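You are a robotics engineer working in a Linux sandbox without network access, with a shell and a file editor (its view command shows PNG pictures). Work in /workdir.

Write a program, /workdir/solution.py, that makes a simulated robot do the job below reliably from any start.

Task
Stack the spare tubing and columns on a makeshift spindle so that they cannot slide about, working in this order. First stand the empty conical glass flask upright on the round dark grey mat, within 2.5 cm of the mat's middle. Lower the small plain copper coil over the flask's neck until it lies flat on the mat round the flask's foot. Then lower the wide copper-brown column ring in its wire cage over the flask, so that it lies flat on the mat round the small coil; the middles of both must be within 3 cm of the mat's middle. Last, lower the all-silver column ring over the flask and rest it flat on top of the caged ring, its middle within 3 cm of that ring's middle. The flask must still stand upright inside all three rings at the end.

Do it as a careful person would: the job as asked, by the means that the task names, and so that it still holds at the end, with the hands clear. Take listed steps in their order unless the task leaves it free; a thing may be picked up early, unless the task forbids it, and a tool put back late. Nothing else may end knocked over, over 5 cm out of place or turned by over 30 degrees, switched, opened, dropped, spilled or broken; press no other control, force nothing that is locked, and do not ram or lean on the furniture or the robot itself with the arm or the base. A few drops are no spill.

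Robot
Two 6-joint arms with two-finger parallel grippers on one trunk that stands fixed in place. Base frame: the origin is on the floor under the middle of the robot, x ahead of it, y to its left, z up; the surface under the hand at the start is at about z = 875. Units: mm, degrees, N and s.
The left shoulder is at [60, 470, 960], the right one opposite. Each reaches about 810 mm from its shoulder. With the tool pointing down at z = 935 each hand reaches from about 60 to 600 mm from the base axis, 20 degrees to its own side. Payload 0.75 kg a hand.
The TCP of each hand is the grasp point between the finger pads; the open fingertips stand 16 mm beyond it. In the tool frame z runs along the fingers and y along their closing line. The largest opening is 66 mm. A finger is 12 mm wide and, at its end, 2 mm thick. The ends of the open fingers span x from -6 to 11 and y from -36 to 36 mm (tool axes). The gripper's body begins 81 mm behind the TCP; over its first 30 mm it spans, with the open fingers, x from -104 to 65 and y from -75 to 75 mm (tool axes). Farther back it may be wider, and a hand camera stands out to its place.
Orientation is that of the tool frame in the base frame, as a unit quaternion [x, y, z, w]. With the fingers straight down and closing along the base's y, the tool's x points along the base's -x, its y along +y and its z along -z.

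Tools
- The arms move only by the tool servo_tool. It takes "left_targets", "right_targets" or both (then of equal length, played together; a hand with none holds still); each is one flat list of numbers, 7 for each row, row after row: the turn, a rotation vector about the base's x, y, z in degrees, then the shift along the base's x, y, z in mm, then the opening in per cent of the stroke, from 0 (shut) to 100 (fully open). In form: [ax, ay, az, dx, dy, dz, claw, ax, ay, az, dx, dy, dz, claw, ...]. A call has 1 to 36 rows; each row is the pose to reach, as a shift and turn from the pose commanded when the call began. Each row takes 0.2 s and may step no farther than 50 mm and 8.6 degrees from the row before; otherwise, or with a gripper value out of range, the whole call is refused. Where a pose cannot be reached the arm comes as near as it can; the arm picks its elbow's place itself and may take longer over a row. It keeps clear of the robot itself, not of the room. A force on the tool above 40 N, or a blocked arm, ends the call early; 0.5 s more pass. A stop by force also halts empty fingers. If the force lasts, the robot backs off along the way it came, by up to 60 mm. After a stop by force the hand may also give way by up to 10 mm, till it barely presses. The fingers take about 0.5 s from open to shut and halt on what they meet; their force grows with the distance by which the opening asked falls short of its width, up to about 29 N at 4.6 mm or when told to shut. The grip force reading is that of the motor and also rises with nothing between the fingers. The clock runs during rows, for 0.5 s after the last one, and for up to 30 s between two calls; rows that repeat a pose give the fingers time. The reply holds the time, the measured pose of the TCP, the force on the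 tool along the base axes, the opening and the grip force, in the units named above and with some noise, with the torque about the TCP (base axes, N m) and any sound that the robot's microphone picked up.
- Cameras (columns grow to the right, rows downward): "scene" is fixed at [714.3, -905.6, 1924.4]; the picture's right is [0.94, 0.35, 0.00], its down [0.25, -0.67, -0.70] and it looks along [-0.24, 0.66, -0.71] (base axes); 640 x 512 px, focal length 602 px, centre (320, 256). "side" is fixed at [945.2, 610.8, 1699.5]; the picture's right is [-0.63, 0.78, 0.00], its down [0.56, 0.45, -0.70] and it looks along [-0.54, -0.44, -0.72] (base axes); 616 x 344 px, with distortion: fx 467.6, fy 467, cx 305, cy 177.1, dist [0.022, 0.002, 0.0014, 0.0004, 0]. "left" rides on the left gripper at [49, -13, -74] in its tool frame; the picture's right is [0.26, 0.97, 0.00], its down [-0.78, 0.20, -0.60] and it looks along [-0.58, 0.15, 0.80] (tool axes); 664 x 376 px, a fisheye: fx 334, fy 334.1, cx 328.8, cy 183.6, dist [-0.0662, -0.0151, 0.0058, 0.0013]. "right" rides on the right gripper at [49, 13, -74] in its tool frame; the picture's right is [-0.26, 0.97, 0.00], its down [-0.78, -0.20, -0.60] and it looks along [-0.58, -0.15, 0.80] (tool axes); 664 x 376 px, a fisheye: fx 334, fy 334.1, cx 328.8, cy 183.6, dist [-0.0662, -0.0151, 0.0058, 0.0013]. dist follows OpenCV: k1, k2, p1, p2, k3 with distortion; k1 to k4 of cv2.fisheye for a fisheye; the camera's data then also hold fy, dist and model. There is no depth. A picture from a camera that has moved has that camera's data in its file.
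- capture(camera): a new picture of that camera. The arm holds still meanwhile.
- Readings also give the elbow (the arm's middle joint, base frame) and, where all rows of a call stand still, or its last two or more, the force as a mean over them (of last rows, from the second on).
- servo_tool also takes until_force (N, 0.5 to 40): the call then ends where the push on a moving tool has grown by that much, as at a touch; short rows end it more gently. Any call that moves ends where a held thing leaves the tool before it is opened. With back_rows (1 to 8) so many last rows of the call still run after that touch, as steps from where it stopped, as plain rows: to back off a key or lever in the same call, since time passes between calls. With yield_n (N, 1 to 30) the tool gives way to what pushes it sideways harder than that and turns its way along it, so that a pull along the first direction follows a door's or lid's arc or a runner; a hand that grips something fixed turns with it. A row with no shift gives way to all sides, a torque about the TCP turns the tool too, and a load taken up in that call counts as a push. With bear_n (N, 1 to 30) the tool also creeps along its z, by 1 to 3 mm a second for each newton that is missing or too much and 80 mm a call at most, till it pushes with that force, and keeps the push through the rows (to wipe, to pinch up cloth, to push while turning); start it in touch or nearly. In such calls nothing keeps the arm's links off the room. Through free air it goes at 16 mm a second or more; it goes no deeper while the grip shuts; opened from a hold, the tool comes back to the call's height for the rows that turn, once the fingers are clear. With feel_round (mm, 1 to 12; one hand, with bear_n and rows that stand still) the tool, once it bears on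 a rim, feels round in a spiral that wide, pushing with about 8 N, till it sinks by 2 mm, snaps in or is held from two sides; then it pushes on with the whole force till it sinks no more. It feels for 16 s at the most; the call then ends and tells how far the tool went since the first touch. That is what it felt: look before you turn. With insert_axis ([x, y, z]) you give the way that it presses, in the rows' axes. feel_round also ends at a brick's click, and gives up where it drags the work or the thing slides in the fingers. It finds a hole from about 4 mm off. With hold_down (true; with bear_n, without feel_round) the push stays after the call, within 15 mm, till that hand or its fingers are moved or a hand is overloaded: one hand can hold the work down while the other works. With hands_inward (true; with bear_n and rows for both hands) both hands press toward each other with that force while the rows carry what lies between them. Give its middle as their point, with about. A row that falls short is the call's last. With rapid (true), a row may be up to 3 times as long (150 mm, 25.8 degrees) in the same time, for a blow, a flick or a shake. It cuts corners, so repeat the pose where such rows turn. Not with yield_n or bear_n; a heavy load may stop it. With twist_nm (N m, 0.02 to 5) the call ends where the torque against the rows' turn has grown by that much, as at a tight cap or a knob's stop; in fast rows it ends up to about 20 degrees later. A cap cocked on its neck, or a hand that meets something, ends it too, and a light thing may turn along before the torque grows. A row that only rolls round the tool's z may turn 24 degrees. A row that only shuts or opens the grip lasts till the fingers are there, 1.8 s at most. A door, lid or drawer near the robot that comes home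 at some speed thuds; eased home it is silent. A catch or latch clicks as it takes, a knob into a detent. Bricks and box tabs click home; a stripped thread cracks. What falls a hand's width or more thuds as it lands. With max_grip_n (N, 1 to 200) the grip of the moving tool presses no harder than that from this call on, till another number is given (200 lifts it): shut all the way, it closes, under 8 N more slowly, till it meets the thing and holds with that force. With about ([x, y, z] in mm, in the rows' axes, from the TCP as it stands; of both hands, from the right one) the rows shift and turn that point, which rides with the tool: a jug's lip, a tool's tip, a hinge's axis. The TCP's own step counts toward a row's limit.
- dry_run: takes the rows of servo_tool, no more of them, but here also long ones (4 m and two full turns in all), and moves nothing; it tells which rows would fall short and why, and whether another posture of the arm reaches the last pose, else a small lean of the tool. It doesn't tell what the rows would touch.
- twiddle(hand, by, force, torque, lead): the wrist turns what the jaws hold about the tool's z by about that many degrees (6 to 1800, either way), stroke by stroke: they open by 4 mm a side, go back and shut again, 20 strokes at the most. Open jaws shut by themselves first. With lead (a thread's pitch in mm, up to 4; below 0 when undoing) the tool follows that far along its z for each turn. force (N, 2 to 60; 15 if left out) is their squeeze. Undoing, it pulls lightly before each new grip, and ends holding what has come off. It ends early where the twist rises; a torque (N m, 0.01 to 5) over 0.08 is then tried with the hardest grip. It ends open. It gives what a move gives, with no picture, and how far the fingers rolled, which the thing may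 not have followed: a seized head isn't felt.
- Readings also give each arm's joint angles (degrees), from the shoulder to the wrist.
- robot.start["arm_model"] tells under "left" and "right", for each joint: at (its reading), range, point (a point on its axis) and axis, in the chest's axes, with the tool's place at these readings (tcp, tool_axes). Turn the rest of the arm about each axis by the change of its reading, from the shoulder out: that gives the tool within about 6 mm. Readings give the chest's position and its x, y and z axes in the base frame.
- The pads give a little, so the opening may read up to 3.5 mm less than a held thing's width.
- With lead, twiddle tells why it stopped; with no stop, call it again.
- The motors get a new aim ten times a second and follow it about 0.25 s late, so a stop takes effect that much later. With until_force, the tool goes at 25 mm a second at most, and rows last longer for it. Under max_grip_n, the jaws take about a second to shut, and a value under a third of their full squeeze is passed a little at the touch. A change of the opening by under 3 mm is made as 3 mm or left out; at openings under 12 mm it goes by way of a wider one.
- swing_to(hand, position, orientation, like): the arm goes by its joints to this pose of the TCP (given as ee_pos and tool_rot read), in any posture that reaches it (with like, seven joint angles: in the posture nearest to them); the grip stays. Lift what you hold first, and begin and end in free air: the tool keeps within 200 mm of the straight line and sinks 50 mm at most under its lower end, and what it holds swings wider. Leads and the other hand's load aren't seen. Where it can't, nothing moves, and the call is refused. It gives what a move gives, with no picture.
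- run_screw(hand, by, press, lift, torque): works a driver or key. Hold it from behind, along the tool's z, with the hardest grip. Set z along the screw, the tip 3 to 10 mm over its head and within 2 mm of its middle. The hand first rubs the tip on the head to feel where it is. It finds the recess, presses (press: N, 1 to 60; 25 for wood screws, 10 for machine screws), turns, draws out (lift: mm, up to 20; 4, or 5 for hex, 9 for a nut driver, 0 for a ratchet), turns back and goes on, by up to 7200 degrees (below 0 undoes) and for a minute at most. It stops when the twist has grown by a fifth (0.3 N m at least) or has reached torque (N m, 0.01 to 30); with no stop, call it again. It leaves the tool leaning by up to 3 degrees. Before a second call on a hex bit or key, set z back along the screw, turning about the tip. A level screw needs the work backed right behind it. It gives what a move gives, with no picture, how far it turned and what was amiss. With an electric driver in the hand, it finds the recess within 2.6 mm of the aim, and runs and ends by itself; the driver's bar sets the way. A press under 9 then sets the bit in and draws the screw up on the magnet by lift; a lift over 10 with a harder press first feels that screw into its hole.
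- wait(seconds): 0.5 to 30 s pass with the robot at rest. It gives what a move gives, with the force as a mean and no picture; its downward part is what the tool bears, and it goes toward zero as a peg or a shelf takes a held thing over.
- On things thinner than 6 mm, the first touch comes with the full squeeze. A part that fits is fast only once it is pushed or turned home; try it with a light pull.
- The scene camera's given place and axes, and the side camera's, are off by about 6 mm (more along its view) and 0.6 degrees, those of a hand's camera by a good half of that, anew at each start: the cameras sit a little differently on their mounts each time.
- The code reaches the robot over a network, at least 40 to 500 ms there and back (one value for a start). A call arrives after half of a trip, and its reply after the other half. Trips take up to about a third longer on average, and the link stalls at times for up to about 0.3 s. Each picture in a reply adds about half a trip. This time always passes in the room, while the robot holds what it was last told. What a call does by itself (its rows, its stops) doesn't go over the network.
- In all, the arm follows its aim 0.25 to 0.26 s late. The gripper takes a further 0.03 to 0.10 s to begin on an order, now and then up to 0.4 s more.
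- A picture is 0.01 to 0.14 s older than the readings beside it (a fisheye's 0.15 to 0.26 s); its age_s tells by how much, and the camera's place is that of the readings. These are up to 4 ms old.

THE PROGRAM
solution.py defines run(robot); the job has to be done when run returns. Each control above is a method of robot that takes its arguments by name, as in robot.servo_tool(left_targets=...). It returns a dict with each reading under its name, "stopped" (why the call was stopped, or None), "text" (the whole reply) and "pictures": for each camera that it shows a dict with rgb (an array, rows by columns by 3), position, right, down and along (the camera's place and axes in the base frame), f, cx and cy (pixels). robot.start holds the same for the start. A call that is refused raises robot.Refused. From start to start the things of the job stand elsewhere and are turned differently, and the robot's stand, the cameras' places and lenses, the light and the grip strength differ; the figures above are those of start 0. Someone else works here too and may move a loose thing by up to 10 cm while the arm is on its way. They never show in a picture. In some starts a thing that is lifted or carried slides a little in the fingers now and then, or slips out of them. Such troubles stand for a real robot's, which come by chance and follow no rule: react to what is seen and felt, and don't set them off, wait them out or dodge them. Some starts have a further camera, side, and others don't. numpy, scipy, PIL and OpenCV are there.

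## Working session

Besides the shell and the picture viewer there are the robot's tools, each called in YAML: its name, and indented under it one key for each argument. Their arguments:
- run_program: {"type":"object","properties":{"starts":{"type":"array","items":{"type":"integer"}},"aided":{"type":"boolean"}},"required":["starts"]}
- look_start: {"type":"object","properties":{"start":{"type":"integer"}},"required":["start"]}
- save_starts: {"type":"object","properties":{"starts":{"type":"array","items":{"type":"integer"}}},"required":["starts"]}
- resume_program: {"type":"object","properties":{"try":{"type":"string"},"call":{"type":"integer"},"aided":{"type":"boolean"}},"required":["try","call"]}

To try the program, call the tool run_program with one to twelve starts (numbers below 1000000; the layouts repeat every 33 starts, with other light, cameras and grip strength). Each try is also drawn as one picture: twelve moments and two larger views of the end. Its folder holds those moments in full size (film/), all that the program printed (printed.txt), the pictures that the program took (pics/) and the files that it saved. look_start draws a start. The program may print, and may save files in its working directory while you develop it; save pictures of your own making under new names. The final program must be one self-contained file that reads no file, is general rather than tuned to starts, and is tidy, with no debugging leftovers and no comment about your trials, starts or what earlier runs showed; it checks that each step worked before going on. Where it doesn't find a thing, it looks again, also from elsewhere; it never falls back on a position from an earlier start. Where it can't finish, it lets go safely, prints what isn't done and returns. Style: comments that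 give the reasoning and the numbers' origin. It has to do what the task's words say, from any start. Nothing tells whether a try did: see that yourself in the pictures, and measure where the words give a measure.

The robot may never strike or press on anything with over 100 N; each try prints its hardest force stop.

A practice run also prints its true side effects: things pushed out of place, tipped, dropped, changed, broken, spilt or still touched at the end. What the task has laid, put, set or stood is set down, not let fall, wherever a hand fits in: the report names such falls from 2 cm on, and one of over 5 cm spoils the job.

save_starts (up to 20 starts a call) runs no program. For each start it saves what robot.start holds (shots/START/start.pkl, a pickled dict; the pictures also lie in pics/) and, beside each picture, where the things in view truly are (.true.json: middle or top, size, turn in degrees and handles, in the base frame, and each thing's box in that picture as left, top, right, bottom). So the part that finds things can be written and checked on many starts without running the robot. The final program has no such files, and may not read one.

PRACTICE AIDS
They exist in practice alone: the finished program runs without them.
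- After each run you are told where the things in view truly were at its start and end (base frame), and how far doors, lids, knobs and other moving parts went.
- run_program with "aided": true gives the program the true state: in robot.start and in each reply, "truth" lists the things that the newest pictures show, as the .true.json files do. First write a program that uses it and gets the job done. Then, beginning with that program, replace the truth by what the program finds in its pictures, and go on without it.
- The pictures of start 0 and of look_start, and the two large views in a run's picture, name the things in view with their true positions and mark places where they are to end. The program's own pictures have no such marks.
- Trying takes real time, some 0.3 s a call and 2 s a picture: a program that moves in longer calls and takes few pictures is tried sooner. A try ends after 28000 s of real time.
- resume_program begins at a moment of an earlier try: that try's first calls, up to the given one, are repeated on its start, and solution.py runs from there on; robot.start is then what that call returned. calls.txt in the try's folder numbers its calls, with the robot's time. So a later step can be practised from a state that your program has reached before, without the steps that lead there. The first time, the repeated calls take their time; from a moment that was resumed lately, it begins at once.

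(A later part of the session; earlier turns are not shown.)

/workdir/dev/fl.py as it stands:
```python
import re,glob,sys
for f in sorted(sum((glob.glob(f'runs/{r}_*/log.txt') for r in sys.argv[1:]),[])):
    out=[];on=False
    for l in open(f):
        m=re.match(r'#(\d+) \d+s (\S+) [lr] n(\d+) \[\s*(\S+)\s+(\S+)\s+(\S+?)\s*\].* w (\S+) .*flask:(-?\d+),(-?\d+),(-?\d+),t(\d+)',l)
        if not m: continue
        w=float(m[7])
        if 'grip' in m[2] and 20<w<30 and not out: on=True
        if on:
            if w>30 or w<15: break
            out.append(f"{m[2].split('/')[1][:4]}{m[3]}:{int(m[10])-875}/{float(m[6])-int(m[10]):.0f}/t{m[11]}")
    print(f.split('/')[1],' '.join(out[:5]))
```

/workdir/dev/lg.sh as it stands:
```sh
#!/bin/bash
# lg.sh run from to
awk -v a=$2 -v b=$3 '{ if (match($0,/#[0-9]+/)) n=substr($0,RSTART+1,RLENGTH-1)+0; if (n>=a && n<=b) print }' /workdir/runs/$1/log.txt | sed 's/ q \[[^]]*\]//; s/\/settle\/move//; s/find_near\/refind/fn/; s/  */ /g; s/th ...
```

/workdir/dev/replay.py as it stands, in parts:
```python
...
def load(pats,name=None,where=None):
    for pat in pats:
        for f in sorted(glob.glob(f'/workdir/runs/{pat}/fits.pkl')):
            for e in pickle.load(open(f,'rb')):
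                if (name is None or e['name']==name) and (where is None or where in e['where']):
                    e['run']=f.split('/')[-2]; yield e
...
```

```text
truly, at the end (base frame, mm): conical flask middle [393.0, 2.0, 931.0], turned 1.0 degrees; mouse mat middle [390.0, -1.0, 876.0], turned -90.0 degrees; tubing coil middle [393.0, 7.0, 886.0], turned 21.0 degrees; capillary column middle [391.0, 7.0, 895.0], turned 171.0 degrees; packed column middle [392.0, 11.0, 929.0], turned 3.0 degrees; crimping ram middle [630.0, -360.0, 1028.0], slid to -0.0 (shut 0.0, open 45.0); centrifuge tube middle [594.0, 362.0, 938.0], turned -90.0 degrees; crimping press lever middle [633.0, -405.0, 1242.0], turned to -0.0 degrees (shut 0.0, open 65.0); vortex mixer speed dial middle [595.0, 558.0, 911.0], turned to 0.0 degrees (shut 0.0, open 240.0); sample reader scan key middle [593.0, -618.0, 898.0], slid to -0.0 (shut 0.0, open 2.0); marker pen middle [555.0, 660.0, 884.0], turned -86.0 degrees; centrifuge tube middle [646.0, 362.0, 938.0], turned -90.0 degrees; centrifuge tube middle [594.0, 258.0, 938.0], turned -90.0 degrees; bench cloth middle [377.0, -782.0, 876.0], its own corners [[266.0, -668.0, 876.0], [261.0, -885.0, 877.0], [481.0, -892.0, 876.0], [486.0, -674.0, 877.0]], 100% lying open; tube rack middle [620.0, 310.0, 905.0], turned -90.0 degrees; block heater power switch middle [574.0, 720.0, 919.0], turned to -0.0 degrees (shut 0.0, open 20.0)
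truly, parts that move: crimping ram slides from 0 (shut) to 45 (open) mm: -0 at the start, -0 to -0 on the way, -0 at the end; crimping press lever turns from 0 (shut) to 65 (open) degrees: -0 at the start, -0 to -0 on the way, -0 at the end; vortex mixer speed dial turns from 0 (shut) to 240 (open) degrees: 0 at the start, 0 to 0 on the way, 0 at the end; sample prep upper drawer slides from 0 (shut) to 360 (open) mm: 0 at the start, 0 to 0 on the way, 0 at the end; vortex mixer cup slides from 0 (shut) to 3 (open) mm: -0 at the start, -0 to -0 on the way, -0 at the end; sample reader scan key slides from 0 (shut) to 2 (open) mm: -0 at the start, -0 to -0 on the way, -0 at the end; block heater power switch turns from 0 (shut) to 20 (open) degrees: -0 at the start, -0 to -0 on the way, -0 at the end; sample prep lower drawer slides from 0 (shut) to 360 (open) mm: 0 at the start, 0 to 0 on the way, 0 at the end
The stack stands.

start 68: the program ran to its end; ended at 229 s after 127 calls; force stops 0; side effects: none; picture: runs/022_start68/film.png
truly, at the start (base frame, mm): conical flask middle [514.0, 233.0, 928.0], turned 11.0 degrees; mouse mat middle [377.0, -18.0, 876.0], turned -173.0 degrees; tubing coil middle [317.0, 204.0, 883.0], turned -77.0 degrees; capillary column middle [361.0, 485.0, 892.0], turned 5.0 degrees; packed column middle [363.0, -304.0, 892.0], turned 121.0 degrees; centrifuge tube middle [594.0, 362.0, 938.0], turned -90.0 degrees; crimping ram middle [630.0, -360.0, 1028.0], slid to -0.0 (shut 0.0, open 45.0); centrifuge tube middle [594.0, 258.0, 938.0], turned -90.0 degrees; sample reader scan key middle [593.0, -618.0, 898.0], slid to -0.0 (shut 0.0, open 2.0); centrifuge tube middle [646.0, 362.0, 938.0],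 turned -90.0 degrees; tube rack middle [620.0, 310.0, 905.0], turned -90.0 degrees; centrifuge tube middle [646.0, 258.0, 938.0], turned -90.0 degrees; crimping press lever middle [633.0, -405.0, 1242.0], turned to -0.0 degrees (shut 0.0, open 65.0); autosampler vial middle [568.0, 135.0, 896.0], turned -90.0 degrees; sample reader middle [665.0, -580.0, 950.0], turned -90.0 degrees; bench cloth middle [377.0, -782.0, 876.0], its own corners [[266.0, -668.0, 876.0], [261.0, -885.0, 877.0], [481.0, -892.0, 876.0], [486.0, -674.0, 877.0]], 100% lying open
truly, at the end (base frame, mm): conical flask middle [377.0, -17.0, 931.0], turned -44.0 degrees; mouse mat middle [377.0, -17.0, 876.0], turned -173.0 degrees; tubing coil middle [375.0, -13.0, 886.0], turned -140.0 degrees; capillary column middle [375.0, -11.0, 895.0], turned -128.0 degrees; packed column middle [379.0, -7.0, 929.0], turned -164.0 degrees; crimping ram middle [630.0, -360.0, 1028.0], slid to -0.0 (shut 0.0, open 45.0); centrifuge tube middle [594.0, 362.0, 938.0], turned -90.0 degrees; crimping press lever middle [633.0, -405.0, 1242.0], turned to -0.0 degrees (shut 0.0, open 65.0); vortex mixer speed dial middle [595.0, 558.0, 911.0], turned to 0.0 degrees (shut 0.0, open 240.0); sample reader scan key middle [593.0, -618.0, 898.0], slid to -0.0 (shut 0.0, open 2.0); marker pen middle [555.0, 660.0, 884.0], turned -86.0 degrees; centrifuge tube middle [646.0, 362.0, 938.0], turned -90.0 degrees; centrifuge tube middle [594.0, 258.0, 938.0], turned -90.0 degrees; bench cloth middle [377.0, -782.0, 876.0], its own corners [[266.0, -668.0, 876.0], [261.0, -885.0, 877.0], [481.0, -892.0, 876.0], [486.0, -674.0, 877.0]], 100% lying open; tube rack middle [620.0, 310.0, 905.0], turned -90.0 degrees; block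 heater power switch middle [574.0, 720.0, 919.0], turned to -0.0 degrees (shut 0.0, open 20.0)
truly, parts that move: crimping ram slides from 0 (shut) to 45 (open) mm: -0 at the start, -0 to -0 on the way, -0 at the end; sample reader scan key slides from 0 (shut) to 2 (open) mm: -0 at the start, -0 to -0 on the way, -0 at the end; crimping press lever turns from 0 (shut) to 65 (open) degrees: -0 at the start, -0 to -0 on the way, -0 at the end; vortex mixer speed dial turns from 0 (shut) to 240 (open) degrees: 0 at the start, 0 to 0 on the way, 0 at the end; block heater power switch turns from 0 (shut) to 20 (open) degrees: -0 at the start, -0 to -0 on the way, -0 at the end; sample prep upper drawer slides from 0 (shut) to 360 (open) mm: 0 at the start, 0 to 0 on the way, 0 at the end; vortex mixer cup slides from 0 (shut) to 3 (open) mm: -0 at the start, -0 to -0 on the way, -0 at the end; vial upper drawer slides from 0 (shut) to 360 (open) mm: 0 at the start, 0 to 0 on the way, 0 at the end
Setback: the left arm was stopped: stopped in row 5 (left hand): the held thing left the tool; the commanded pose is now the measured one
The stack stands.

start 69: the program ran to its end; ended at 202 s after 109 calls; force stops 0; side effects: none; picture: runs/022_start69/film.png
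truly, at the start (base frame, mm): conical flask middle [469.0, 241.0, 928.0], turned 159.0 degrees; mouse mat middle [424.0, -54.0, 876.0], turned 10.0 degrees; tubing coil middle [325.0, 191.0, 883.0], turned -70.0 degrees; capillary column middle [452.0, 480.0, 892.0], turned 85.0 degrees; packed column middle [445.0, -302.0, 892.0], turned -2.0 degrees; crimp cap middle [580.0, -80.0, 958.0], turned -90.0 degrees; crimp cap middle [580.0, -120.0, 958.0], turned -90.0 degrees; crimp cap middle [580.0, -160.0, 958.0], turned -90.0 degrees; headspace vial middle [580.0, -80.0, 918.0], turned -90.0 degrees; headspace vial middle [580.0, -120.0, 918.0], turned -90.0 degrees; autosampler vial middle [568.0, 25.0, 896.0], turned -90.0 degrees; headspace vial middle [580.0, -160.0, 918.0], turned -90.0 degrees; autosampler vial middle [568.0, 91.0, 896.0], turned -90.0 degrees; centrifuge tube middle [594.0, 258.0, 938.0], turned -90.0 degrees; autosampler vial middle [612.0, 25.0, 896.0], turned -90.0 degrees; vial rack middle [590.0, 80.0, 885.0], turned -90.0 degrees
truly, at the end (base frame, mm): conical flask middle [422.0, -55.0, 931.0], turned 101.0 degrees; mouse mat middle [424.0, -54.0, 876.0], turned 10.0 degrees; tubing coil middle [419.0, -55.0, 886.0], turned -132.0 degrees; capillary column middle [418.0, -55.0, 895.0], turned -15.0 degrees; packed column middle [421.0, -55.0, 929.0], turned 43.0 degrees; crimping ram middle [630.0, -360.0, 1028.0], slid to -0.0 (shut 0.0, open 45.0); centrifuge tube middle [594.0, 362.0, 938.0], turned -90.0 degrees; crimping press lever middle [633.0, -405.0, 1242.0], turned to -0.0 degrees (shut 0.0, open 65.0); vortex mixer speed dial middle [595.0, 558.0, 911.0], turned to 0.0 degrees (shut 0.0, open 240.0); sample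 reader scan key middle [593.0, -618.0, 898.0], slid to -0.0 (shut 0.0, open 2.0); marker pen middle [555.0, 660.0, 884.0], turned -86.0 degrees; centrifuge tube middle [646.0, 362.0, 938.0], turned -90.0 degrees; centrifuge tube middle [594.0, 258.0, 938.0], turned -90.0 degrees; bench cloth middle [377.0, -782.0, 876.0], its own corners [[266.0, -668.0, 876.0], [261.0, -885.0, 877.0], [481.0, -892.0, 876.0], [486.0, -674.0, 877.0]], 100% lying open; block heater power switch middle [574.0, 720.0, 919.0], turned to -0.0 degrees (shut 0.0, open 20.0); tube rack middle [620.0, 310.0, 905.0], turned -90.0 degrees
truly, parts that move: crimping ram slides from 0 (shut) to 45 (open) mm: -0 at the start, -0 to -0 on the way, -0 at the end; crimping press lever turns from 0 (shut) to 65 (open) degrees: -0 at the start, -0 to -0 on the way, -0 at the end; vortex mixer speed dial turns from 0 (shut) to 240 (open) degrees: 0 at the start, 0 to 0 on the way, 0 at the end; sample prep upper drawer slides from 0 (shut) to 360 (open) mm: 0 at the start, 0 to 0 on the way, 0 at the end; block heater power switch turns from 0 (shut) to 20 (open) degrees: -0 at the start, -0 to -0 on the way, -0 at the end; sample reader scan key slides from 0 (shut) to 2 (open) mm: -0 at the start, -0 to -0 on the way, -0 at the end; vortex mixer cup slides from 0 (shut) to 3 (open) mm: -0 at the start, -0 to -0 on the way, -0 at the end; sample prep lower drawer slides from 0 (shut) to 360 (open) mm: 0 at the start, 0 to 0 on the way, 0 at the end
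The stack stands.

start 70: the program ran to its end; ended at 237 s after 135 calls; force stops 0; side effects: none; picture: runs/022_start70/film.png
truly, at the start (base frame, mm): conical flask middle [522.0, 127.0, 928.0], turned 116.0 degrees; mouse mat middle [427.0, -125.0, 876.0], turned -176.0 degrees; tubing coil middle [373.0, 106.0, 883.0], turned 49.0 degrees; capillary column middle [398.0, 343.0, 892.0], turned 116.0 degrees; packed column middle [440.0, -452.0, 892.0], turned -119.0 degrees; centrifuge tube middle [644.0, 158.0, 938.0], turned -90.0 degrees; centrifuge tube middle [644.0, 262.0, 938.0], turned -90.0 degrees; crimp cap middle [630.0, -180.0, 958.0], turned -90.0 degrees; autosampler vial middle [618.0, -75.0, 896.0], turned -90.0 degrees; crimp cap middle [630.0, -220.0, 958.0], turned -90.0 degrees; autosampler vial middle [618.0, -9.0, 896.0], turned -90.0 degrees; headspace vial middle [630.0, -180.0, 918.0], turned -90.0 degrees; headspace vial middle [630.0, -220.0, 918.0], turned -90.0 degrees; crimp cap middle [630.0, -260.0, 958.0], turned -90.0 degrees; tube rack middle [670.0, 210.0, 905.0], turned -90.0 degrees; centrifuge tube middle [696.0, 158.0, 938.0], turned -90.0 degrees
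truly, at the end (base frame, mm): conical flask middle [424.0, -125.0, 931.0], turned 91.0 degrees; mouse mat middle [428.0, -125.0, 876.0], turned -176.0 degrees; tubing coil middle [418.0, -124.0, 886.0], turned 38.0 degrees; capillary column middle [416.0, -124.0, 895.0], turned 71.0 degrees; packed column middle [416.0, -122.0, 929.0], turned -65.0 degrees; crimping ram middle [680.0, -460.0, 1028.0], slid to -0.0 (shut 0.0, open 45.0); marker pen middle [605.0, 560.0, 884.0], turned -86.0 degrees; vortex mixer speed dial middle [645.0, 458.0, 911.0], turned to 0.0 degrees (shut 0.0, open 240.0); crimping press lever middle [683.0, -505.0, 1242.0], turned to -0.0 degrees (shut 0.0, open 65.0); crimp cap middle [630.0, -260.0, 958.0], turned -90.0 degrees; block heater heat dial middle [614.0, 668.0, 917.0], turned to 0.0 degrees (shut 0.0, open 270.0); headspace vial middle [630.0, -260.0, 918.0], turned -90.0 degrees; centrifuge tube middle [644.0, 262.0, 938.0], turned -90.0 degrees; vial upper drawer middle [490.0, -365.0, 734.0], slid to 0.0 (shut 0.0, open 360.0); crimp cap middle [630.0, -220.0, 958.0], turned -90.0 degrees; headspace vial middle [630.0, -220.0, 918.0], turned -90.0 degrees
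truly, parts that move: crimping ram slides from 0 (shut) to 45 (open) mm: -0 at the start, -0 to -0 on the way, -0 at the end; crimping press lever turns from 0 (shut) to 65 (open) degrees: -0 at the start, -0 to -0 on the way, -0 at the end; vial upper drawer slides from 0 (shut) to 360 (open) mm: 0 at the start, 0 to 0 on the way, 0 at the end; vortex mixer speed dial turns from 0 (shut) to 240 (open) degrees: 0 at the start, 0 to 0 on the way, 0 at the end; block heater power switch turns from 0 (shut) to 20 (open) degrees: -0 at the start, -0 to -0 on the way, -0 at the end; block heater heat dial turns from 0 (shut) to 270 (open) degrees: 0 at the start, 0 to 0 on the way, 0 at the end; sample prep upper drawer slides from 0 (shut) to 360 (open) mm: 0 at the start, 0 to 0 on the way, 0 at the end; sample prep lower drawer slides from 0 (shut) to 360 (open) mm: 0 at the start, 0 to 0 on the way, 0 at the end
The stack stands.

start 71: the program ran to its end; ended at 223 s after 125 calls; force stops 0; side effects: none; picture: runs/022_start71/film.png
truly, at the start (base frame, mm): conical flask middle [458.0, 83.0, 928.0], turned 92.0 degrees; mouse mat middle [426.0, -145.0, 876.0], turned -90.0 degrees; tubing coil middle [315.0, 165.0, 883.0], turned -77.0 degrees; capillary column middle [446.0, 406.0, 892.0], turned 175.0 degrees; packed column middle [436.0, -402.0, 892.0], turned -153.0 degrees; centrifuge tube middle [594.0, 208.0, 938.0], turned -90.0 degrees; autosampler vial middle [568.0, 85.0, 896.0], turned -90.0 degrees; autosampler vial middle [568.0, 41.0, 896.0], turned -90.0 degrees; crimp cap middle [580.0, -130.0, 958.0], turned -90.0 degrees; crimp cap middle [580.0, -170.0, 958.0], turned -90.0 degrees; centrifuge tube middle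 [594.0, 312.0, 938.0], turned -90.0 degrees; headspace vial middle [580.0, -130.0, 918.0], turned -90.0 degrees; crimp cap middle [580.0, -210.0, 958.0], turned -90.0 degrees; autosampler vial middle [568.0, -25.0, 896.0], turned -90.0 degrees; autosampler vial middle [612.0, 85.0, 896.0], turned -90.0 degrees; headspace vial middle [580.0, -170.0, 918.0], turned -90.0 degrees
truly, at the end (base frame, mm): conical flask middle [428.0, -146.0, 931.0], turned 82.0 degrees; mouse mat middle [426.0, -145.0, 876.0], turned -89.0 degrees; tubing coil middle [426.0, -151.0, 886.0], turned -98.0 degrees; capillary column middle [425.0, -146.0, 895.0], turned 52.0 degrees; packed column middle [429.0, -145.0, 929.0], turned -119.0 degrees; crimping ram middle [630.0, -410.0, 1028.0], slid to -0.0 (shut 0.0, open 45.0); crimping press lever middle [633.0, -455.0, 1242.0], turned to -0.0 degrees (shut 0.0, open 65.0); vortex mixer speed dial middle [595.0, 508.0, 911.0], turned to 0.0 degrees (shut 0.0, open 240.0); marker pen middle [555.0, 610.0, 884.0], turned -86.0 degrees; centrifuge tube middle [594.0, 312.0, 938.0], turned -90.0 degrees; block heater power switch middle [574.0, 670.0, 919.0], turned to -0.0 degrees (shut 0.0, open 20.0); sample reader scan key middle [593.0, -668.0, 898.0], slid to -0.0 (shut 0.0, open 2.0); crimp cap middle [580.0, -210.0, 958.0], turned -90.0 degrees; block heater heat dial middle [564.0, 718.0, 917.0], turned to 0.0 degrees (shut 0.0, open 270.0); centrifuge tube middle [646.0, 312.0, 938.0], turned -90.0 degrees; vortex mixer cup middle [700.0, 480.0, 973.0], slid to -0.0 (shut 0.0, open 3.0)
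truly, parts that move: crimping ram slides from 0 (shut) to 45 (open) mm: -0 at the start, -0 to -0 on the way, -0 at the end; crimping press lever turns from 0 (shut) to 65 (open) degrees: -0 at the start, -0 to -0 on the way, -0 at the end; vortex mixer speed dial turns from 0 (shut) to 240 (open) degrees: 0 at the start, 0 to 0 on the way, 0 at the end; block heater power switch turns from 0 (shut) to 20 (open) degrees: -0 at the start, -0 to -0 on the way, -0 at the end; sample prep upper drawer slides from 0 (shut) to 360 (open) mm: 0 at the start, 0 to 0 on the way, 0 at the end; sample reader scan key slides from 0 (shut) to 2 (open) mm: -0 at the start, -0 to -0 on the way, -0 at the end; block heater heat dial turns from 0 (shut) to 270 (open) degrees: 0 at the start, 0 to 0 on the way, 0 at the end; vial upper drawer slides from 0 (shut) to 360 (open) mm: 0 at the start, 0 to 0 on the way, 0 at the end
The stack stands.

start 72: the program ran to its end; ended at 275 s after 126 calls; force stops 0; side effects: none; picture: runs/022_start72/film.png
truly, at the start (base frame, mm): conical flask middle [478.0, 221.0, 928.0], turned 111.0 degrees; mouse mat middle [404.0, -15.0, 876.0], turned -80.0 degrees; tubing coil middle [346.0, 197.0, 883.0], turned 48.0 degrees; capillary column middle [419.0, 396.0, 892.0], turned 21.0 degrees; packed column middle [367.0, -404.0, 892.0], turned -4.0 degrees; centrifuge tube middle [594.0, 208.0, 938.0], turned -90.0 degrees; centrifuge tube middle [594.0, 312.0, 938.0], turned -90.0 degrees; crimp cap middle [580.0, -130.0, 958.0], turned -90.0 degrees; autosampler vial middle [568.0, -25.0, 896.0], turned -90.0 degrees; autosampler vial middle [568.0, 85.0, 896.0], turned -90.0 degrees; crimp cap middle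 [580.0, -170.0, 958.0], turned -90.0 degrees; tube rack middle [620.0, 260.0, 905.0], turned -90.0 degrees; autosampler vial middle [568.0, 41.0, 896.0], turned -90.0 degrees; centrifuge tube middle [646.0, 208.0, 938.0], turned -90.0 degrees; headspace vial middle [580.0, -130.0, 918.0], turned -90.0 degrees; centrifuge tube middle [646.0, 312.0, 938.0], turned -90.0 degrees
truly, at the end (base frame, mm): conical flask middle [407.0, -11.0, 931.0], turned 72.0 degrees; mouse mat middle [404.0, -15.0, 876.0], turned -80.0 degrees; tubing coil middle [407.0, -7.0, 886.0], turned -3.0 degrees; capillary column middle [406.0, -5.0, 895.0], turned -97.0 degrees; packed column middle [408.0, -5.0, 929.0], turned 104.0 degrees; crimping ram middle [630.0, -410.0, 1028.0], slid to -0.0 (shut 0.0, open 45.0); crimping press lever middle [633.0, -455.0, 1242.0], turned to -0.0 degrees (shut 0.0, open 65.0); vortex mixer speed dial middle [595.0, 508.0, 911.0], turned to 0.0 degrees (shut 0.0, open 240.0); marker pen middle [555.0, 610.0, 884.0], turned -86.0 degrees; centrifuge tube middle [594.0, 312.0, 938.0], turned -90.0 degrees; crimp cap middle [580.0, -210.0, 958.0], turned -90.0 degrees; block heater heat dial middle [564.0, 718.0, 917.0], turned to 0.0 degrees (shut 0.0, open 270.0); sample reader scan key middle [593.0, -668.0, 898.0], slid to -0.0 (shut 0.0, open 2.0); centrifuge tube middle [646.0, 312.0, 938.0], turned -90.0 degrees; vortex mixer cup middle [700.0, 480.0, 973.0], slid to -0.0 (shut 0.0, open 3.0); headspace vial middle [580.0, -210.0, 918.0], turned -90.0 degrees
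truly, parts that move: crimping ram slides from 0 (shut) to 45 (open) mm: -0 at the start, -0 to -0 on the way, -0 at the end; crimping press lever turns from 0 (shut) to 65 (open) degrees: -0 at the start, -0 to -0 on the way, -0 at the end; vortex mixer speed dial turns from 0 (shut) to 240 (open) degrees: 0 at the start, 0 to 0 on the way, 0 at the end; sample prep upper drawer slides from 0 (shut) to 360 (open) mm: 0 at the start, 0 to 0 on the way, 0 at the end; block heater heat dial turns from 0 (shut) to 270 (open) degrees: 0 at the start, 0 to 0 on the way, 0 at the end; vortex mixer cup slides from 0 (shut) to 3 (open) mm: -0 at the start, -0 to -0 on the way, -0 at the end; block heater power switch turns from 0 (shut) to 20 (open) degrees: -0 at the start, -0 to -0 on the way, -0 at the end; sample prep lower drawer slides from 0 (shut) to 360 (open) mm: 0 at the start, 0 to 0 on the way, 0 at the end
Setback: the left arm was stopped: stopped in row 5 (left hand): the held thing left the tool; the commanded pose is now the measured one
The stack stands.
```

```bash
cd /workdir; python dev/rs.py 022 | grep -v "low:" | cut -c1-200
```

```text
== 022_start61 ['#133', '234s']
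   ** moved coil [309.0, 171.0, 883.0] -> [374.0, 167.0, 883.0] tilt 0 at call 29
   !! stack/travel the left arm was stopped: stopped in row 9 (left hand): the held thing left the tool; the commanded pose is now the measured one
   end: flask 2 coil 1 cage 2 silver 4 z [931, 886, 895, 929] tilt [0, 0, 0, 0]
== 022_start62 ['#160', '256s']
   ** moved flask [374.0, -17.0, 928.0] -> [427.0, -1.0, 928.0] tilt 0 at call 34
   ** moved flask [427.0, -1.0, 928.0] -> [467.0, 12.0, 928.0] tilt 0 at call 36
   ** moved coil [380.0, 88.0, 883.0] -> [386.0, 88.0, 884.0] tilt 1 at call 74
   end: flask 1 coil 10 cage 11 silver 5 z [931, 886, 895, 929] tilt [0, 0, 0, 0]
== 022_start63 ['#132', '238s']
   !! stack/travel the left arm was stopped: stopped in row 12 (left hand): the held thing left the tool; the commanded pose is now the measured one
   ** moved silver [407.0, -254.0, 892.0] -> [414.0, -263.0, 892.0] tilt 0 at call 114
   end: flask 2 coil 4 cage 4 silver 2 z [931, 886, 895, 929] tilt [0, 0, 0, 0]
== 022_start64 ['#131', '256s']
   ** moved cage [389.0, 405.0, 892.0] -> [381.0, 400.0, 892.0] tilt 0 at call 67
   end: flask 1 coil 6 cage 8 silver 1 z [931, 886, 895, 929] tilt [0, 0, 0, 0]
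== 022_start65 ['#116', '184s']
   ** moved cage [438.0, 432.0, 892.0] -> [470.0, 515.0, 892.0] tilt 0 at call 61
   ** moved cage [470.0, 515.0, 892.0] -> [474.0, 525.0, 892.0] tilt 0 at call 62
   end: flask 1 coil 2 cage 4 silver 3 z [931, 886, 895, 929] tilt [0, 0, 0, 0]
== 022_start66 ['#155', '241s']
   ** moved mat [442.0, -16.0, 876.0] -> [399.0, -117.0, 876.0] tilt 0 at call 17
   ** moved coil [324.0, 204.0, 883.0] -> [314.0, 199.0, 883.0] tilt 0 at call 41
   end: flask 1 coil 4 cage 4 silver 1 z [931, 886, 895, 929] tilt [0, 0, 0, 0]
== 022_start67 ['#106', '222s']
   ** moved cage [447.0, 455.0, 892.0] -> [448.0, 448.0, 893.0] tilt 1 at call 60
   ** moved silver [399.0, -282.0, 892.0] -> [400.0, -288.0, 892.0] tilt 0 at call 88
   end: flask 4 coil 9 cage 8 silver 4 z [931, 886, 895, 929] tilt [0, 0, 0, 0]
== 022_start68 ['#127', '229s']
   ** moved coil [317.0, 204.0, 883.0] -> [309.0, 203.0, 883.0] tilt 0 at call 39
   ** moved cage [361.0, 485.0, 892.0] -> [360.0, 477.0, 892.0] tilt 0 at call 64
   !! stack/travel the left arm was stopped: stopped in row 5 (left hand): the held thing left the tool; the commanded pose is now the measured one
   end: flask 0 coil 4 cage 6 silver 6 z [931, 886, 895, 929] tilt [0, 0, 0, 0]
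== 022_start69 ['#109', '201s']
   ** moved flask [469.0, 241.0, 928.0] -> [440.0, 170.0, 928.0] tilt 0 at call 5
   ** moved cage [452.0, 480.0, 892.0] -> [447.0, 476.0, 893.0] tilt 1 at call 63
   ** moved silver [445.0, -302.0, 892.0] -> [439.0, -300.0, 894.0] tilt 1 at call 91
   end: flask 2 coil 5 cage 6 silver 3 z [931, 886, 895, 929] tilt [0, 0, 0, 0]
== 022_start70 ['#135', '236s']
   ** moved cage [398.0, 343.0, 892.0] -> [393.0, 335.0, 893.0] tilt 1 at call 67
   end: flask 4 coil 10 cage 12 silver 2 z [931, 886, 895, 929] tilt [0, 0, 0, 0]
== 022_start71 ['#125', '223s']
   ** moved cage [437.0, 61.0, 892.0] -> [431.0, 57.0, 893.0] tilt 1 at call 82
   end: flask 2 coil 6 cage 1 silver 4 z [931, 886, 895, 929] tilt [0, 0, 0, 0]
== 022_start72 ['#126', '275s']
   ** moved flask [478.0, 221.0, 928.0] -> [429.0, 138.0, 928.0] tilt 0 at call 5
   !! stack/travel the left arm was stopped: stopped in row 5 (left hand): the held thing left the tool; the commanded pose is now the measured one
   ** moved cage [406.0, 369.0, 892.0] -> [400.0, 367.0, 892.0] tilt 0 at call 81
   ** moved silver [367.0, -404.0, 892.0] -> [367.0, -395.0, 894.0] tilt 1 at call 108
   end: flask 5 coil 9 cage 10 silver 2 z [931, 886, 895, 929] tilt [0, 0, 0, 0]
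```

```bash
cd /workdir; dev/lg.sh 022_start66 8 30 230; grep -n "" runs/022_start66/calls.txt | sed -n 12,20p | cut -c1-250
```

```text
 fit#8 fetch/pick/sight/fn flask [509.5 212.8 874.5] d[0.1 0.2 0.9] tilt [-0.1 0. ] m 0.42 s 1.00 true-off [-2.5 8.8 -0.5] t0
#9 27s fetch/pick l n5 [507.1 215. 966. ] F [ 1.8 -2.7 7.1] w 58.0 0.1 flask:512,204,875,t0 
#10 28s fetch/pick l n2 [507. 212.8 962.4] F [-10.7 10.9 -2.1] w 58.0 0.0 flask:512,204,875,t0 
 fit#11 fetch/pick/sight/fn flask [509.9 215.4 875.7] d[0.4 2.2 1. ] tilt [ 0.4 -0.2] m 0.47 s 1.00 true-off [-2.1 11.4 0.7] t0
#12 30s fetch/pick/grip l n3 [506.7 212. 962.8] F [-6.8 6.3 0.4] w 25.5 24.3 flask:512,202,875,t1 
#13 31s fetch/pick/move l n3 [506.9 212.1 974. ] F [ -0.4 1.6 -10.6] w 25.5 24.9 flask:512,203,886,t1 
 fit#14 fetch/pick/check_hold flask [508.8 214. 887.2] d[-0. -0.8 0.1] tilt [1.2 0.5] m 0.44 s 0.66 true-off [-3.2 11. 0.2] t1
#15 33s stack/travel l n7 [481.4 132.1 985.1] F [-11.5 12.9 -2.4] w 25.3 24.4 flask:485,121,875,t1 
 fit#16 stack/check_hold flask [483.6 130. 894.9] d[-0.4 -1. -3.3] tilt [-1.1 -0.2] m 0.42 s 0.65 true-off [-1.4 9. 19.9] t1
** moved mat [442.0, -16.0, 876.0] -> [399.0, -117.0, 876.0] tilt 0 at call 17
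#17 36s stack/travel l n9 [414. 28.2 987.6] F [-8.7 15.1 -1.2] w 24.8 24.8 flask:414,18,875,t1 
 fit#18 stack/check_hold flask [414.7 30.3 896.5] d[-0.4 3.9 -0.9] tilt [0.5 0.9] m 0.21 s 0.56 true-off [ 0.7 12.3 21.5] t1
 fit#18 stack/check_hold flask [416.7 25. 876.4] d[ 1.6 -1.4 -21. ] tilt [-0.7 -0.2] m 0.41 s 0.65 true-off [2.7 7. 1.4] t1
 fit#18 stack/fn mat [442.2 -18.3 875.2] d[6. 3.6 0.2] tilt [ 0.5 -0.4] m 0.06 s 0.59 true-off [43.2 98.7 0.7] t0
 fit#18 stack/fn mat [ 405.4 -110.4 884.1] d[-7.2 16. 9.1] tilt [-1.2 -0.9] m 0.50 s 0.57 true-off [6.4 6.6 9.6] t0
 fit#18 stack/fn mat [ 413.5 -136.9 870.8] d[-5.2 13.4 -4.2] tilt [ 1.6 -1. ] m 0.35 s 0.62 true-off [ 14.5 -19.9 -3.7] t0
 fit#18 stack/fn mat [454.9 -33.2 865.4] d[-35.7 6.1 -9.6] tilt [2.1 7.1] m 0.07 s 0.63 true-off [55.9 83.8 -9.1] t0
#19 39s stack/travel l n7 [ 395.2 -56.6 1002.4] F [-10.4 19.8 -6.2] w 24.8 24.7 flask:394,-66,889,t1 
 fit#20 stack/check_hold flask [396.2 -59. 892.8] d[ 0.2 -0.1 1.7] tilt [-0. 0.4] m 0.45 s 0.65 true-off [2.2 7. 2.8] t1
 fit#20 stack/fn mat [ 401.4 -112.4 880.7] d[-2.5 -4.2 -0.7] tilt [-0.5 0.2] m 0.50 s 0.57 true-off [2.4 5.6 6.2] t0
#21 42s stack/set_down/carry l n7 [ 399.4 -108.1 1000.2] F [-12.3 27.5 -7.7] w 24.8 24.8 flask:399,-117,888,t1 
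#22 43s stack/set_down/feel_down/move l n2 [ 399.6 -110.3 997.7] F [ 3.6 -5.9 7.4] w 24.8 25.0 flask:399,-120,885,t1 
#23 44s stack/set_down/feel_down/move l n2 [ 399. -110.1 993. ] F [ 2.9 -6.4 7.1] w 24.8 24.6 flask:398,-119,880,t0 
#24 44s stack/set_down/feel_down/move l n2 [ 399.6 -109.4 990.2] F [ 10.6 -22.4 3.9] w 24.8 24.7 flask:398,-119,878,t0 
#25 46s stack/set_down/feel_down/move l n2 [ 399.9 -109.3 990.1] F [ 11.7 -25.4 7.3] w 24.8 25.3 flask:398,-119,878,t0 
#26 47s stack/let_go/grip l n3 [ 398.9 -108.9 988. ] F [ 8.6 -21.9 4.3] w 44.9 0.1 flask:398,-118,878,t0 
#27 48s stack/let_go/move l n5 [ 398.9 -110.2 1032.2] F [-13.8 28.6 -9.1] w 44.9 0.0 flask:398,-118,878,t0 
#28 50s stack/let_go/rise/move l n2 [ 399.5 -111.7 1055.5] F [-14.7 29.4 -11.4] w 44.9 0.0 flask:398,-118,878,t0 
#29 51s stack/inspect/look_down/move l n5 [ 383.7 -79.7 1083.9] F [ -9.5 29.3 -11.4] w 65.8 0.2 flask:398,-118,878,t0 
 fit#30 stack/inspect/first_fault/fn flask [ 395.1 -108.8 876.8] d[-7.1 3.3 -6.4] tilt [1.6 1.1] m 0.44 s 1.00 true-off [-2.9 9.2 -1.2] t0
 fit#30 stack/inspect/first_fault/fn mat [ 400.1 -115.1 875.8] d[ 1. -0.5 0.9] tilt [-0.1 -0.2] m 0.47 s 0.73 true-off [1.1 2.9 1.3] t0
12:12 29.7 s servo_tool
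13:13 30.9 s servo_tool
14:14 31.0 s capture
15:15 33.2 s servo_tool
16:16 33.3 s capture
17:17 35.9 s servo_tool
18:18 35.9 s capture
19:19 39.2 s servo_tool
20:20 39.3 s capture
```

View /workdir/runs/022_start66/film.png

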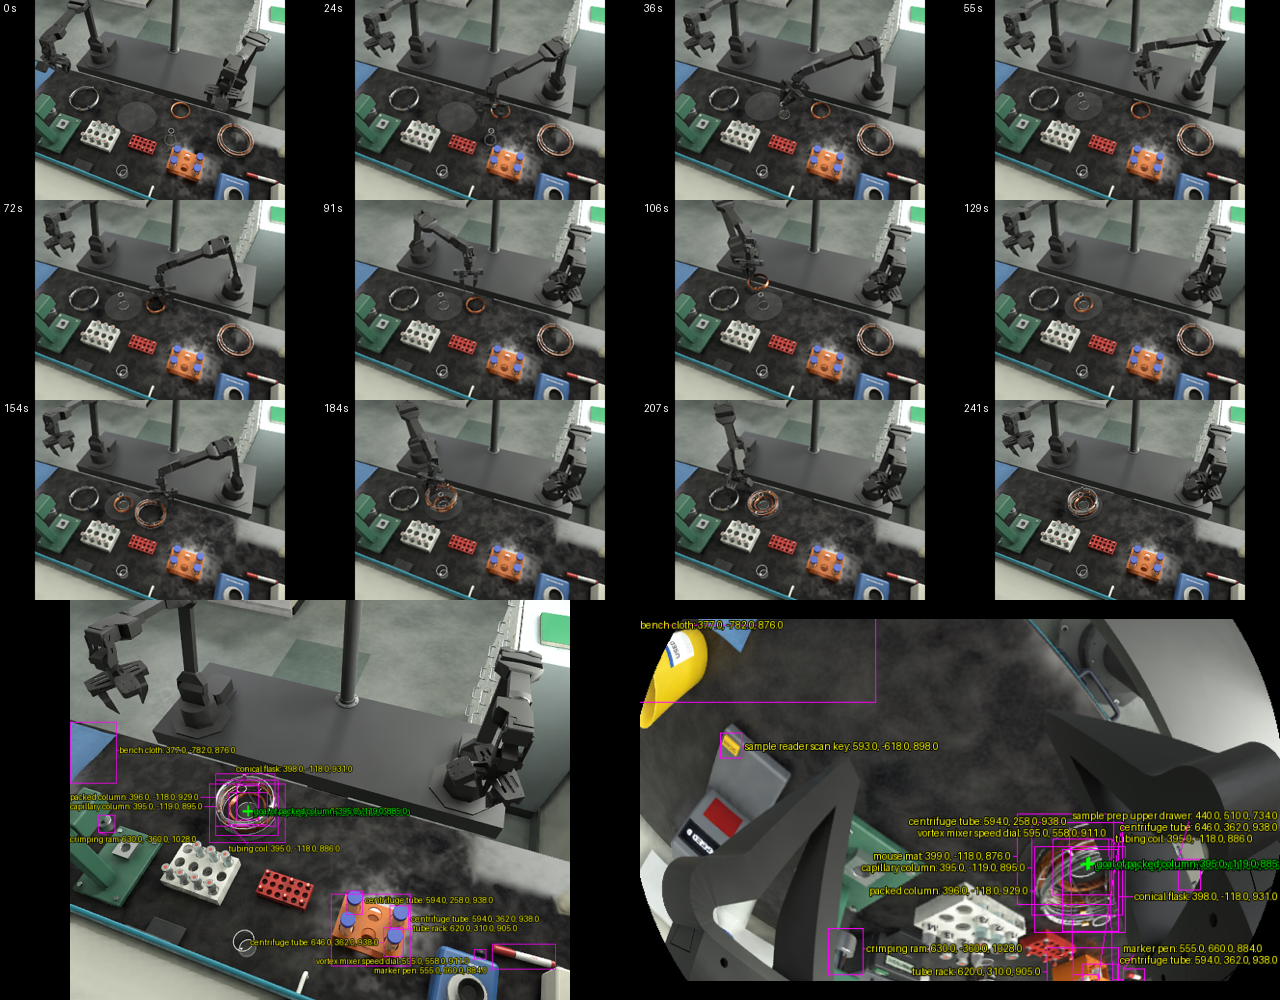

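```bash
cd /workdir; python - <<'EOF'
import cv2,numpy as np,pickle
F=pickle.load(open('runs/022_start66/fits.pkl','rb'))
for e in F:
    if e['id'] in(14,16,18) and e['name']=='flask': print(e['id'],e['pic'].get('age_s'),e['truth']['flask']['centre'],e['res'][0],e['res'][2])
fs=['022_start66/ov/014.jpg','022_start66/ov/016.jpg','022_start66/ov/018.jpg','021_start47/ov/015.jpg']
im=[cv2.resize(cv2.imread('runs/'+f),None,fx=0.8,fy=0.8,interpolation=cv2.INTER_AREA) for f in fs]
cv2.imwrite('dev/m1.png',np.vstack([np.hstack(im[:2]),np.hstack(im[2:])]))
EOF
grep -h "check_hold flask" runs/0{18,19,20,21,22}*/log.txt | awk '{print}' | grep -v "m 0.[3-6]" | head -20; python dev/fl.py 022 021 2>&1 | tail -30
```

```text
14 0.221 [512.0, 203.0, 940.0] [508.76793478 214.00924657 887.16904332] 0.43892571169789624
16 0.22 [485.0, 121.0, 928.0] [483.55015984 129.97772763 894.93498177] 0.419430093241927
18 0.218 [414.0, 18.0, 928.0] [414.70668629  30.27352135 896.49701244] 0.2069767529297625
18 0.218 [414.0, 18.0, 928.0] [416.68584316  25.00237851 876.42246218] 0.41180962882207695
   fit#15 stack/check_hold flask [371.8  -4.8 900.2] d[ 6.2  3.3 -0.6] tilt [ 0.2 -2.6] m 0.17 s 0.59 true-off [ 4.8 -0.8 16.2] t5
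   fit#16 stack/check_hold flask [442.9  99.4 899.5] d[-1.6  7.1 -1.2] tilt [2.2 1. ] m 0.18 s 0.54 true-off [-9.1 10.4 23.5] t2
   fit#15 stack/check_hold flask [475.6  81.  896.3] d[ 1.5  7.3 -0.9] tilt [ 2.3 -1.1] m 0.20 s 0.53 true-off [ 3.6  0.  18.3] t3
   fit#18 stack/check_hold flask [414.7  30.3 896.5] d[-0.4  3.9 -0.9] tilt [0.5 0.9] m 0.21 s 0.56 true-off [ 0.7 12.3 21.5] t1
   fit#18 stack/check_hold flask [381.1  34.1 895. ] d[-3.7 -0.4 -0.9] tilt [-0.6  1.7] m 0.08 s 0.60 true-off [-0.9  0.1 15. ] t6
021_start47 pick3:0/90/t0 pick3:8/90/t1 trav8:1/109/t3 trav11:24/107/t1 set_7:11/106/t1
021_start53 pick3:0/88/t0 pick3:10/88/t0 trav11:30/89/t1 trav8:19/89/t1 set_6:10/90/t1
021_start55 pick3:0/91/t2 pick3:9/91/t2 trav13:31/90/t1 set_7:12/91/t1 set_2:8/90/t1
021_start56 pick3:0/87/t0 pick3:11/87/t0 trav9:23/87/t0 trav9:17/87/t1 set_6:10/87/t1
021_start57 pick3:0/88/t0 pick3:10/88/t1 put_13:15/94/t3 put_3:3/92/t2 put_2:0/92/t2
021_start58 pick3:0/87/t2 pick3:9/87/t2 trav4:33/86/t0 trav10:17/87/t1 set_7:11/86/t1
021_start59 pick3:0/90/t0 pick3:6/91/t1 trav6:26/90/t1 trav9:18/93/t1 set_7:9/94/t1
021_start60 pick3:0/86/t2 pick3:11/87/t2 trav11:19/88/t1 trav8:14/88/t1 set_6:12/88/t1
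022_start61 pick3:0/90/t1 pick3:10/91/t1 trav10:21/89/t1 set_8:12/89/t1 set_2:8/89/t1
022_start62 pick3:0/90/t0 pick3:6/91/t1 put_13:31/92/t0 put_4:11/92/t1 put_2:4/91/t0
022_start63 pick3:1/89/t1 pick3:12/90/t1 trav7:20/88/t1 trav10:21/87/t0 set_6:12/87/t1
022_start64 pick3:0/88/t0 pick3:7/88/t1 trav9:35/86/t1 trav8:20/86/t0 set_6:9/86/t1
022_start65 pick3:0/89/t0 pick3:11/88/t0 trav8:20/88/t0 trav11:23/86/t1 set_8:8/87/t1
022_start66 pick3:0/88/t1 pick3:11/88/t1 trav7:0/110/t1 trav9:0/113/t1 trav7:14/113/t1
022_start67 pick3:0/87/t0 pick3:12/87/t1 trav7:20/86/t0 trav11:21/86/t2 set_8:9/86/t1
022_start68 pick3:0/87/t0 pick3:9/88/t0 trav9:19/89/t1 trav10:15/92/t2 set_8:13/92/t1
022_start69 pick3:0/89/t0 pick3:12/90/t0 trav6:20/88/t0 trav9:17/87/t1 set_6:11/86/t1
022_start70 pick3:0/90/t0 pick3:9/91/t1 trav7:20/92/t0 trav8:16/94/t1 set_9:7/94/t1
022_start71 pick3:0/87/t1 pick3:11/87/t1 trav6:18/87/t1 trav12:34/87/t1 set_8:9/87/t1
022_start72 pick3:0/88/t1 pick3:13/87/t1 trav10:2/106/t6 set_6:9/103/t1 set_2:12/102/t1
```

View /workdir/dev/m1.png

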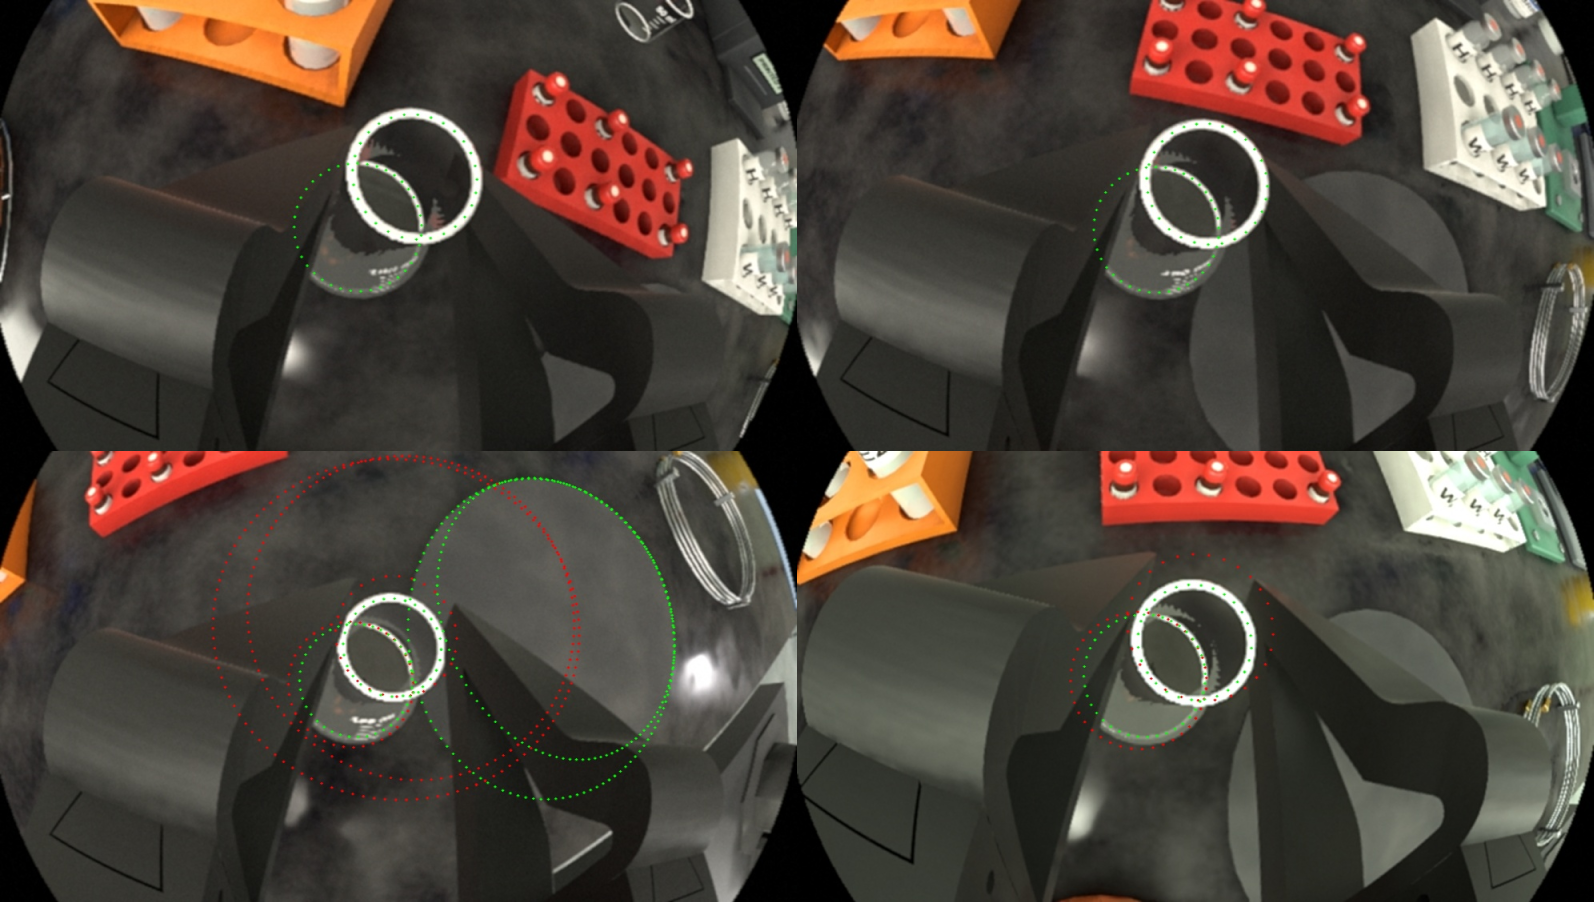

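```bash
cd /workdir; grep -l "left the tool" runs/*/log.txt | while read f; do grep -h "^#.*left the tool" $f | sed "s/ q \[[^]]*\]//; s/the held thing left the tool; the commanded pose is now the measured one//; s/  */ /g" | cut -c1-210 | sed "s|^|$(basename $(dirname $f)) |"; done; cat dev/fl.py
```

```text
009_start1 #38 80s pick/move l n4 [306.6 218.6 923.6] F [ 1.2 -2.4 0.7] w 0.0 25.9 stopped in row 4 (left hand): flask:337,-107,878,t0 coil:344,190,875,t0 
009_start6 #36 69s stack/lift/rise/move l n6 [ 312.4 237. 1038.6] F [ 1.1 -1.1 3.1] w 0.0 25.7 stopped in row 6 (left hand): flask:402,-14,878,t0 coil:172,211,-22,t89 ['heard: thud']
010_start1 #64 116s stack/travel/rise/move l n3 [378.3 459.8 941.7] F [-1. 1.5 -0.4] w 0.0 25.5 stopped in row 3 (left hand): flask:388,1,878,t0 cage:448,447,875,t0 
010_start1 #105 185s stack/travel r n19 [ 337.2 -233.3 1008.7] F [ 0.8 -1.4 -0.2] w 0.0 25.5 stopped in row 8 (right hand): flask:389,-1,878,t0 silver:375,-194,875,t0 
010_start12 #96 156s stack/travel r n20 [ 373.6 -288.2 938.9] F [ 3.9 2.7 -0.2] w 0.0 20.2 stopped in row 5 (right hand): flask:429,-8,878,t0 silver:429,-287,875,t0 
010_start6 #69 109s stack/travel l n26 [337.8 340.2 939.2] F [ 0.8 -1.2 1.6] w 0.0 25.7 stopped in row 6 (left hand): flask:404,-14,878,t0 cage:409,343,875,t0 
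010_start8 #41 72s stack/travel l n9 [ 400.6 -9.3 1040.5] F [-1.8 5.2 -1.9] w 0.0 25.7 stopped in row 9 (left hand): flask:411,-56,878,t0 coil:409,-45,878,t0 
012_start22 #40 69s stack/travel r n18 [359.7 6.5 949.2] F [0.4 1.3 0.5] w 0.0 25.7 stopped in row 5 (right hand): flask:409,-114,878,t0 coil:343,71,875,t0 
013_start25 #38 79s stack/travel l n15 [375.7 201.9 933.7] F [ 1.3 -1.8 -0.1] w 0.0 16.3 stopped in row 4 (left hand): flask:390,2,878,t0 coil:381,185,875,t0 
016_start6 #14 36s stack/travel l n17 [ 471. 212.6 1017.2] F [-10.5 12.6 -3.5] w 0.0 25.8 stopped in row 5 (left hand): flask:535,201,864,t57 
018_start47 #43 88s stack/travel r n20 [ 331.4 15.3 1030.2] F [0.5 1. 4.5] w 0.0 26.0 stopped in row 11 (right hand): flask:381,-102,878,t0 coil:357,-10,878,t0 
018_start47 #95 155s put_aside/put_on_bench/travel r n18 [ 345.5 -141.1 1011.4] F [-2.8 -8.5 -3.2] w 0.0 25.4 stopped in row 5 (right hand): flask:377,-119,878,t0 coil:377,-128,878,t0 
019_start53 #87 158s stack/travel l n31 [252.9 341.3 940.6] F [-0.6 0.6 -1.2] w 0.0 21.9 stopped in row 5 (left hand): flask:366,-22,878,t0 cage:321,406,875,t0 
020_start50 #160 294s stack/travel r n26 [ 301.6 -239.2 968.5] F [-6.2 -7.9 -3.5] w 0.0 23.9 stopped in row 10 (right hand): flask:404,-52,878,t0 silver:380,-241,875,t0 
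021_start53 #67 125s stack/travel l n31 [253.1 331.2 941. ] F [-0.5 1.3 -0.2] w 0.0 21.9 stopped in row 7 (left hand): flask:377,0,878,t0 cage:320,383,875,t0 
021_start57 #93 171s fetch/put_on_bench/travel l n21 [343.5 226.5 939.6] F [ 2. -4.2 1.9] w 0.0 17.1 stopped in row 13 (left hand): flask:409,-185,878,t0 cage:406,245,875,t0 
021_start57 #134 262s stack/travel r n23 [408.7 -24.6 946.3] F [0.5 2.1 1.2] w 0.0 16.2 stopped in row 5 (right hand): flask:409,-185,878,t0 cage:410,70,875,t0 
022_start61 #71 114s stack/travel l n30 [305.8 313. 941.6] F [-0.1 0.7 -1.1] w 0.0 21.9 stopped in row 9 (left hand): flask:391,-2,878,t0 cage:375,323,875,t0 
022_start63 #42 80s stack/travel l n15 [ 310.9 121.5 1028.4] F [-1.8 4.2 -3.1] w 0.0 24.3 stopped in row 12 (left hand): flask:330,-8,878,t0 coil:322,163,875,t0 
022_start68 #67 110s stack/travel l n31 [292. 416.2 941.3] F [ 0.1 -0.2 -0.2] w 0.0 17.2 stopped in row 5 (left hand): flask:377,-17,878,t0 cage:358,476,875,t0 
022_start72 #65 130s stack/travel l n30 [335.2 363.2 940.6] F [-0.3 0.2 -0.8] w 0.0 18.6 stopped in row 5 (left hand): flask:407,-11,878,t0 cage:406,369,875,t0 
import re,glob,sys
for f in sorted(sum((glob.glob(f'runs/{r}_*/log.txt') for r in sys.argv[1:]),[])):
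    out=[];on=False
    for l in open(f):
        m=re.match(r'#(\d+) \d+s (\S+) [lr] n(\d+) \[\s*(\S+)\s+(\S+)\s+(\S+?)\s*\].* w (\S+) .*flask:(-?\d+),(-?\d+),(-?\d+),t(\d+)',l)
        if not m: continue
        w=float(m[7])
        if 'grip' in m[2] and 20<w<30 and not out: on=True
        if on:
            if w>30 or w<15: break
            out.append(f"{m[2].split('/')[1][:4]}{m[3]}:{int(m[10])-875}/{float(m[6])-int(m[10]):.0f}/t{m[11]}")
    print(f.split('/')[1],' '.join(out[:5]))
```

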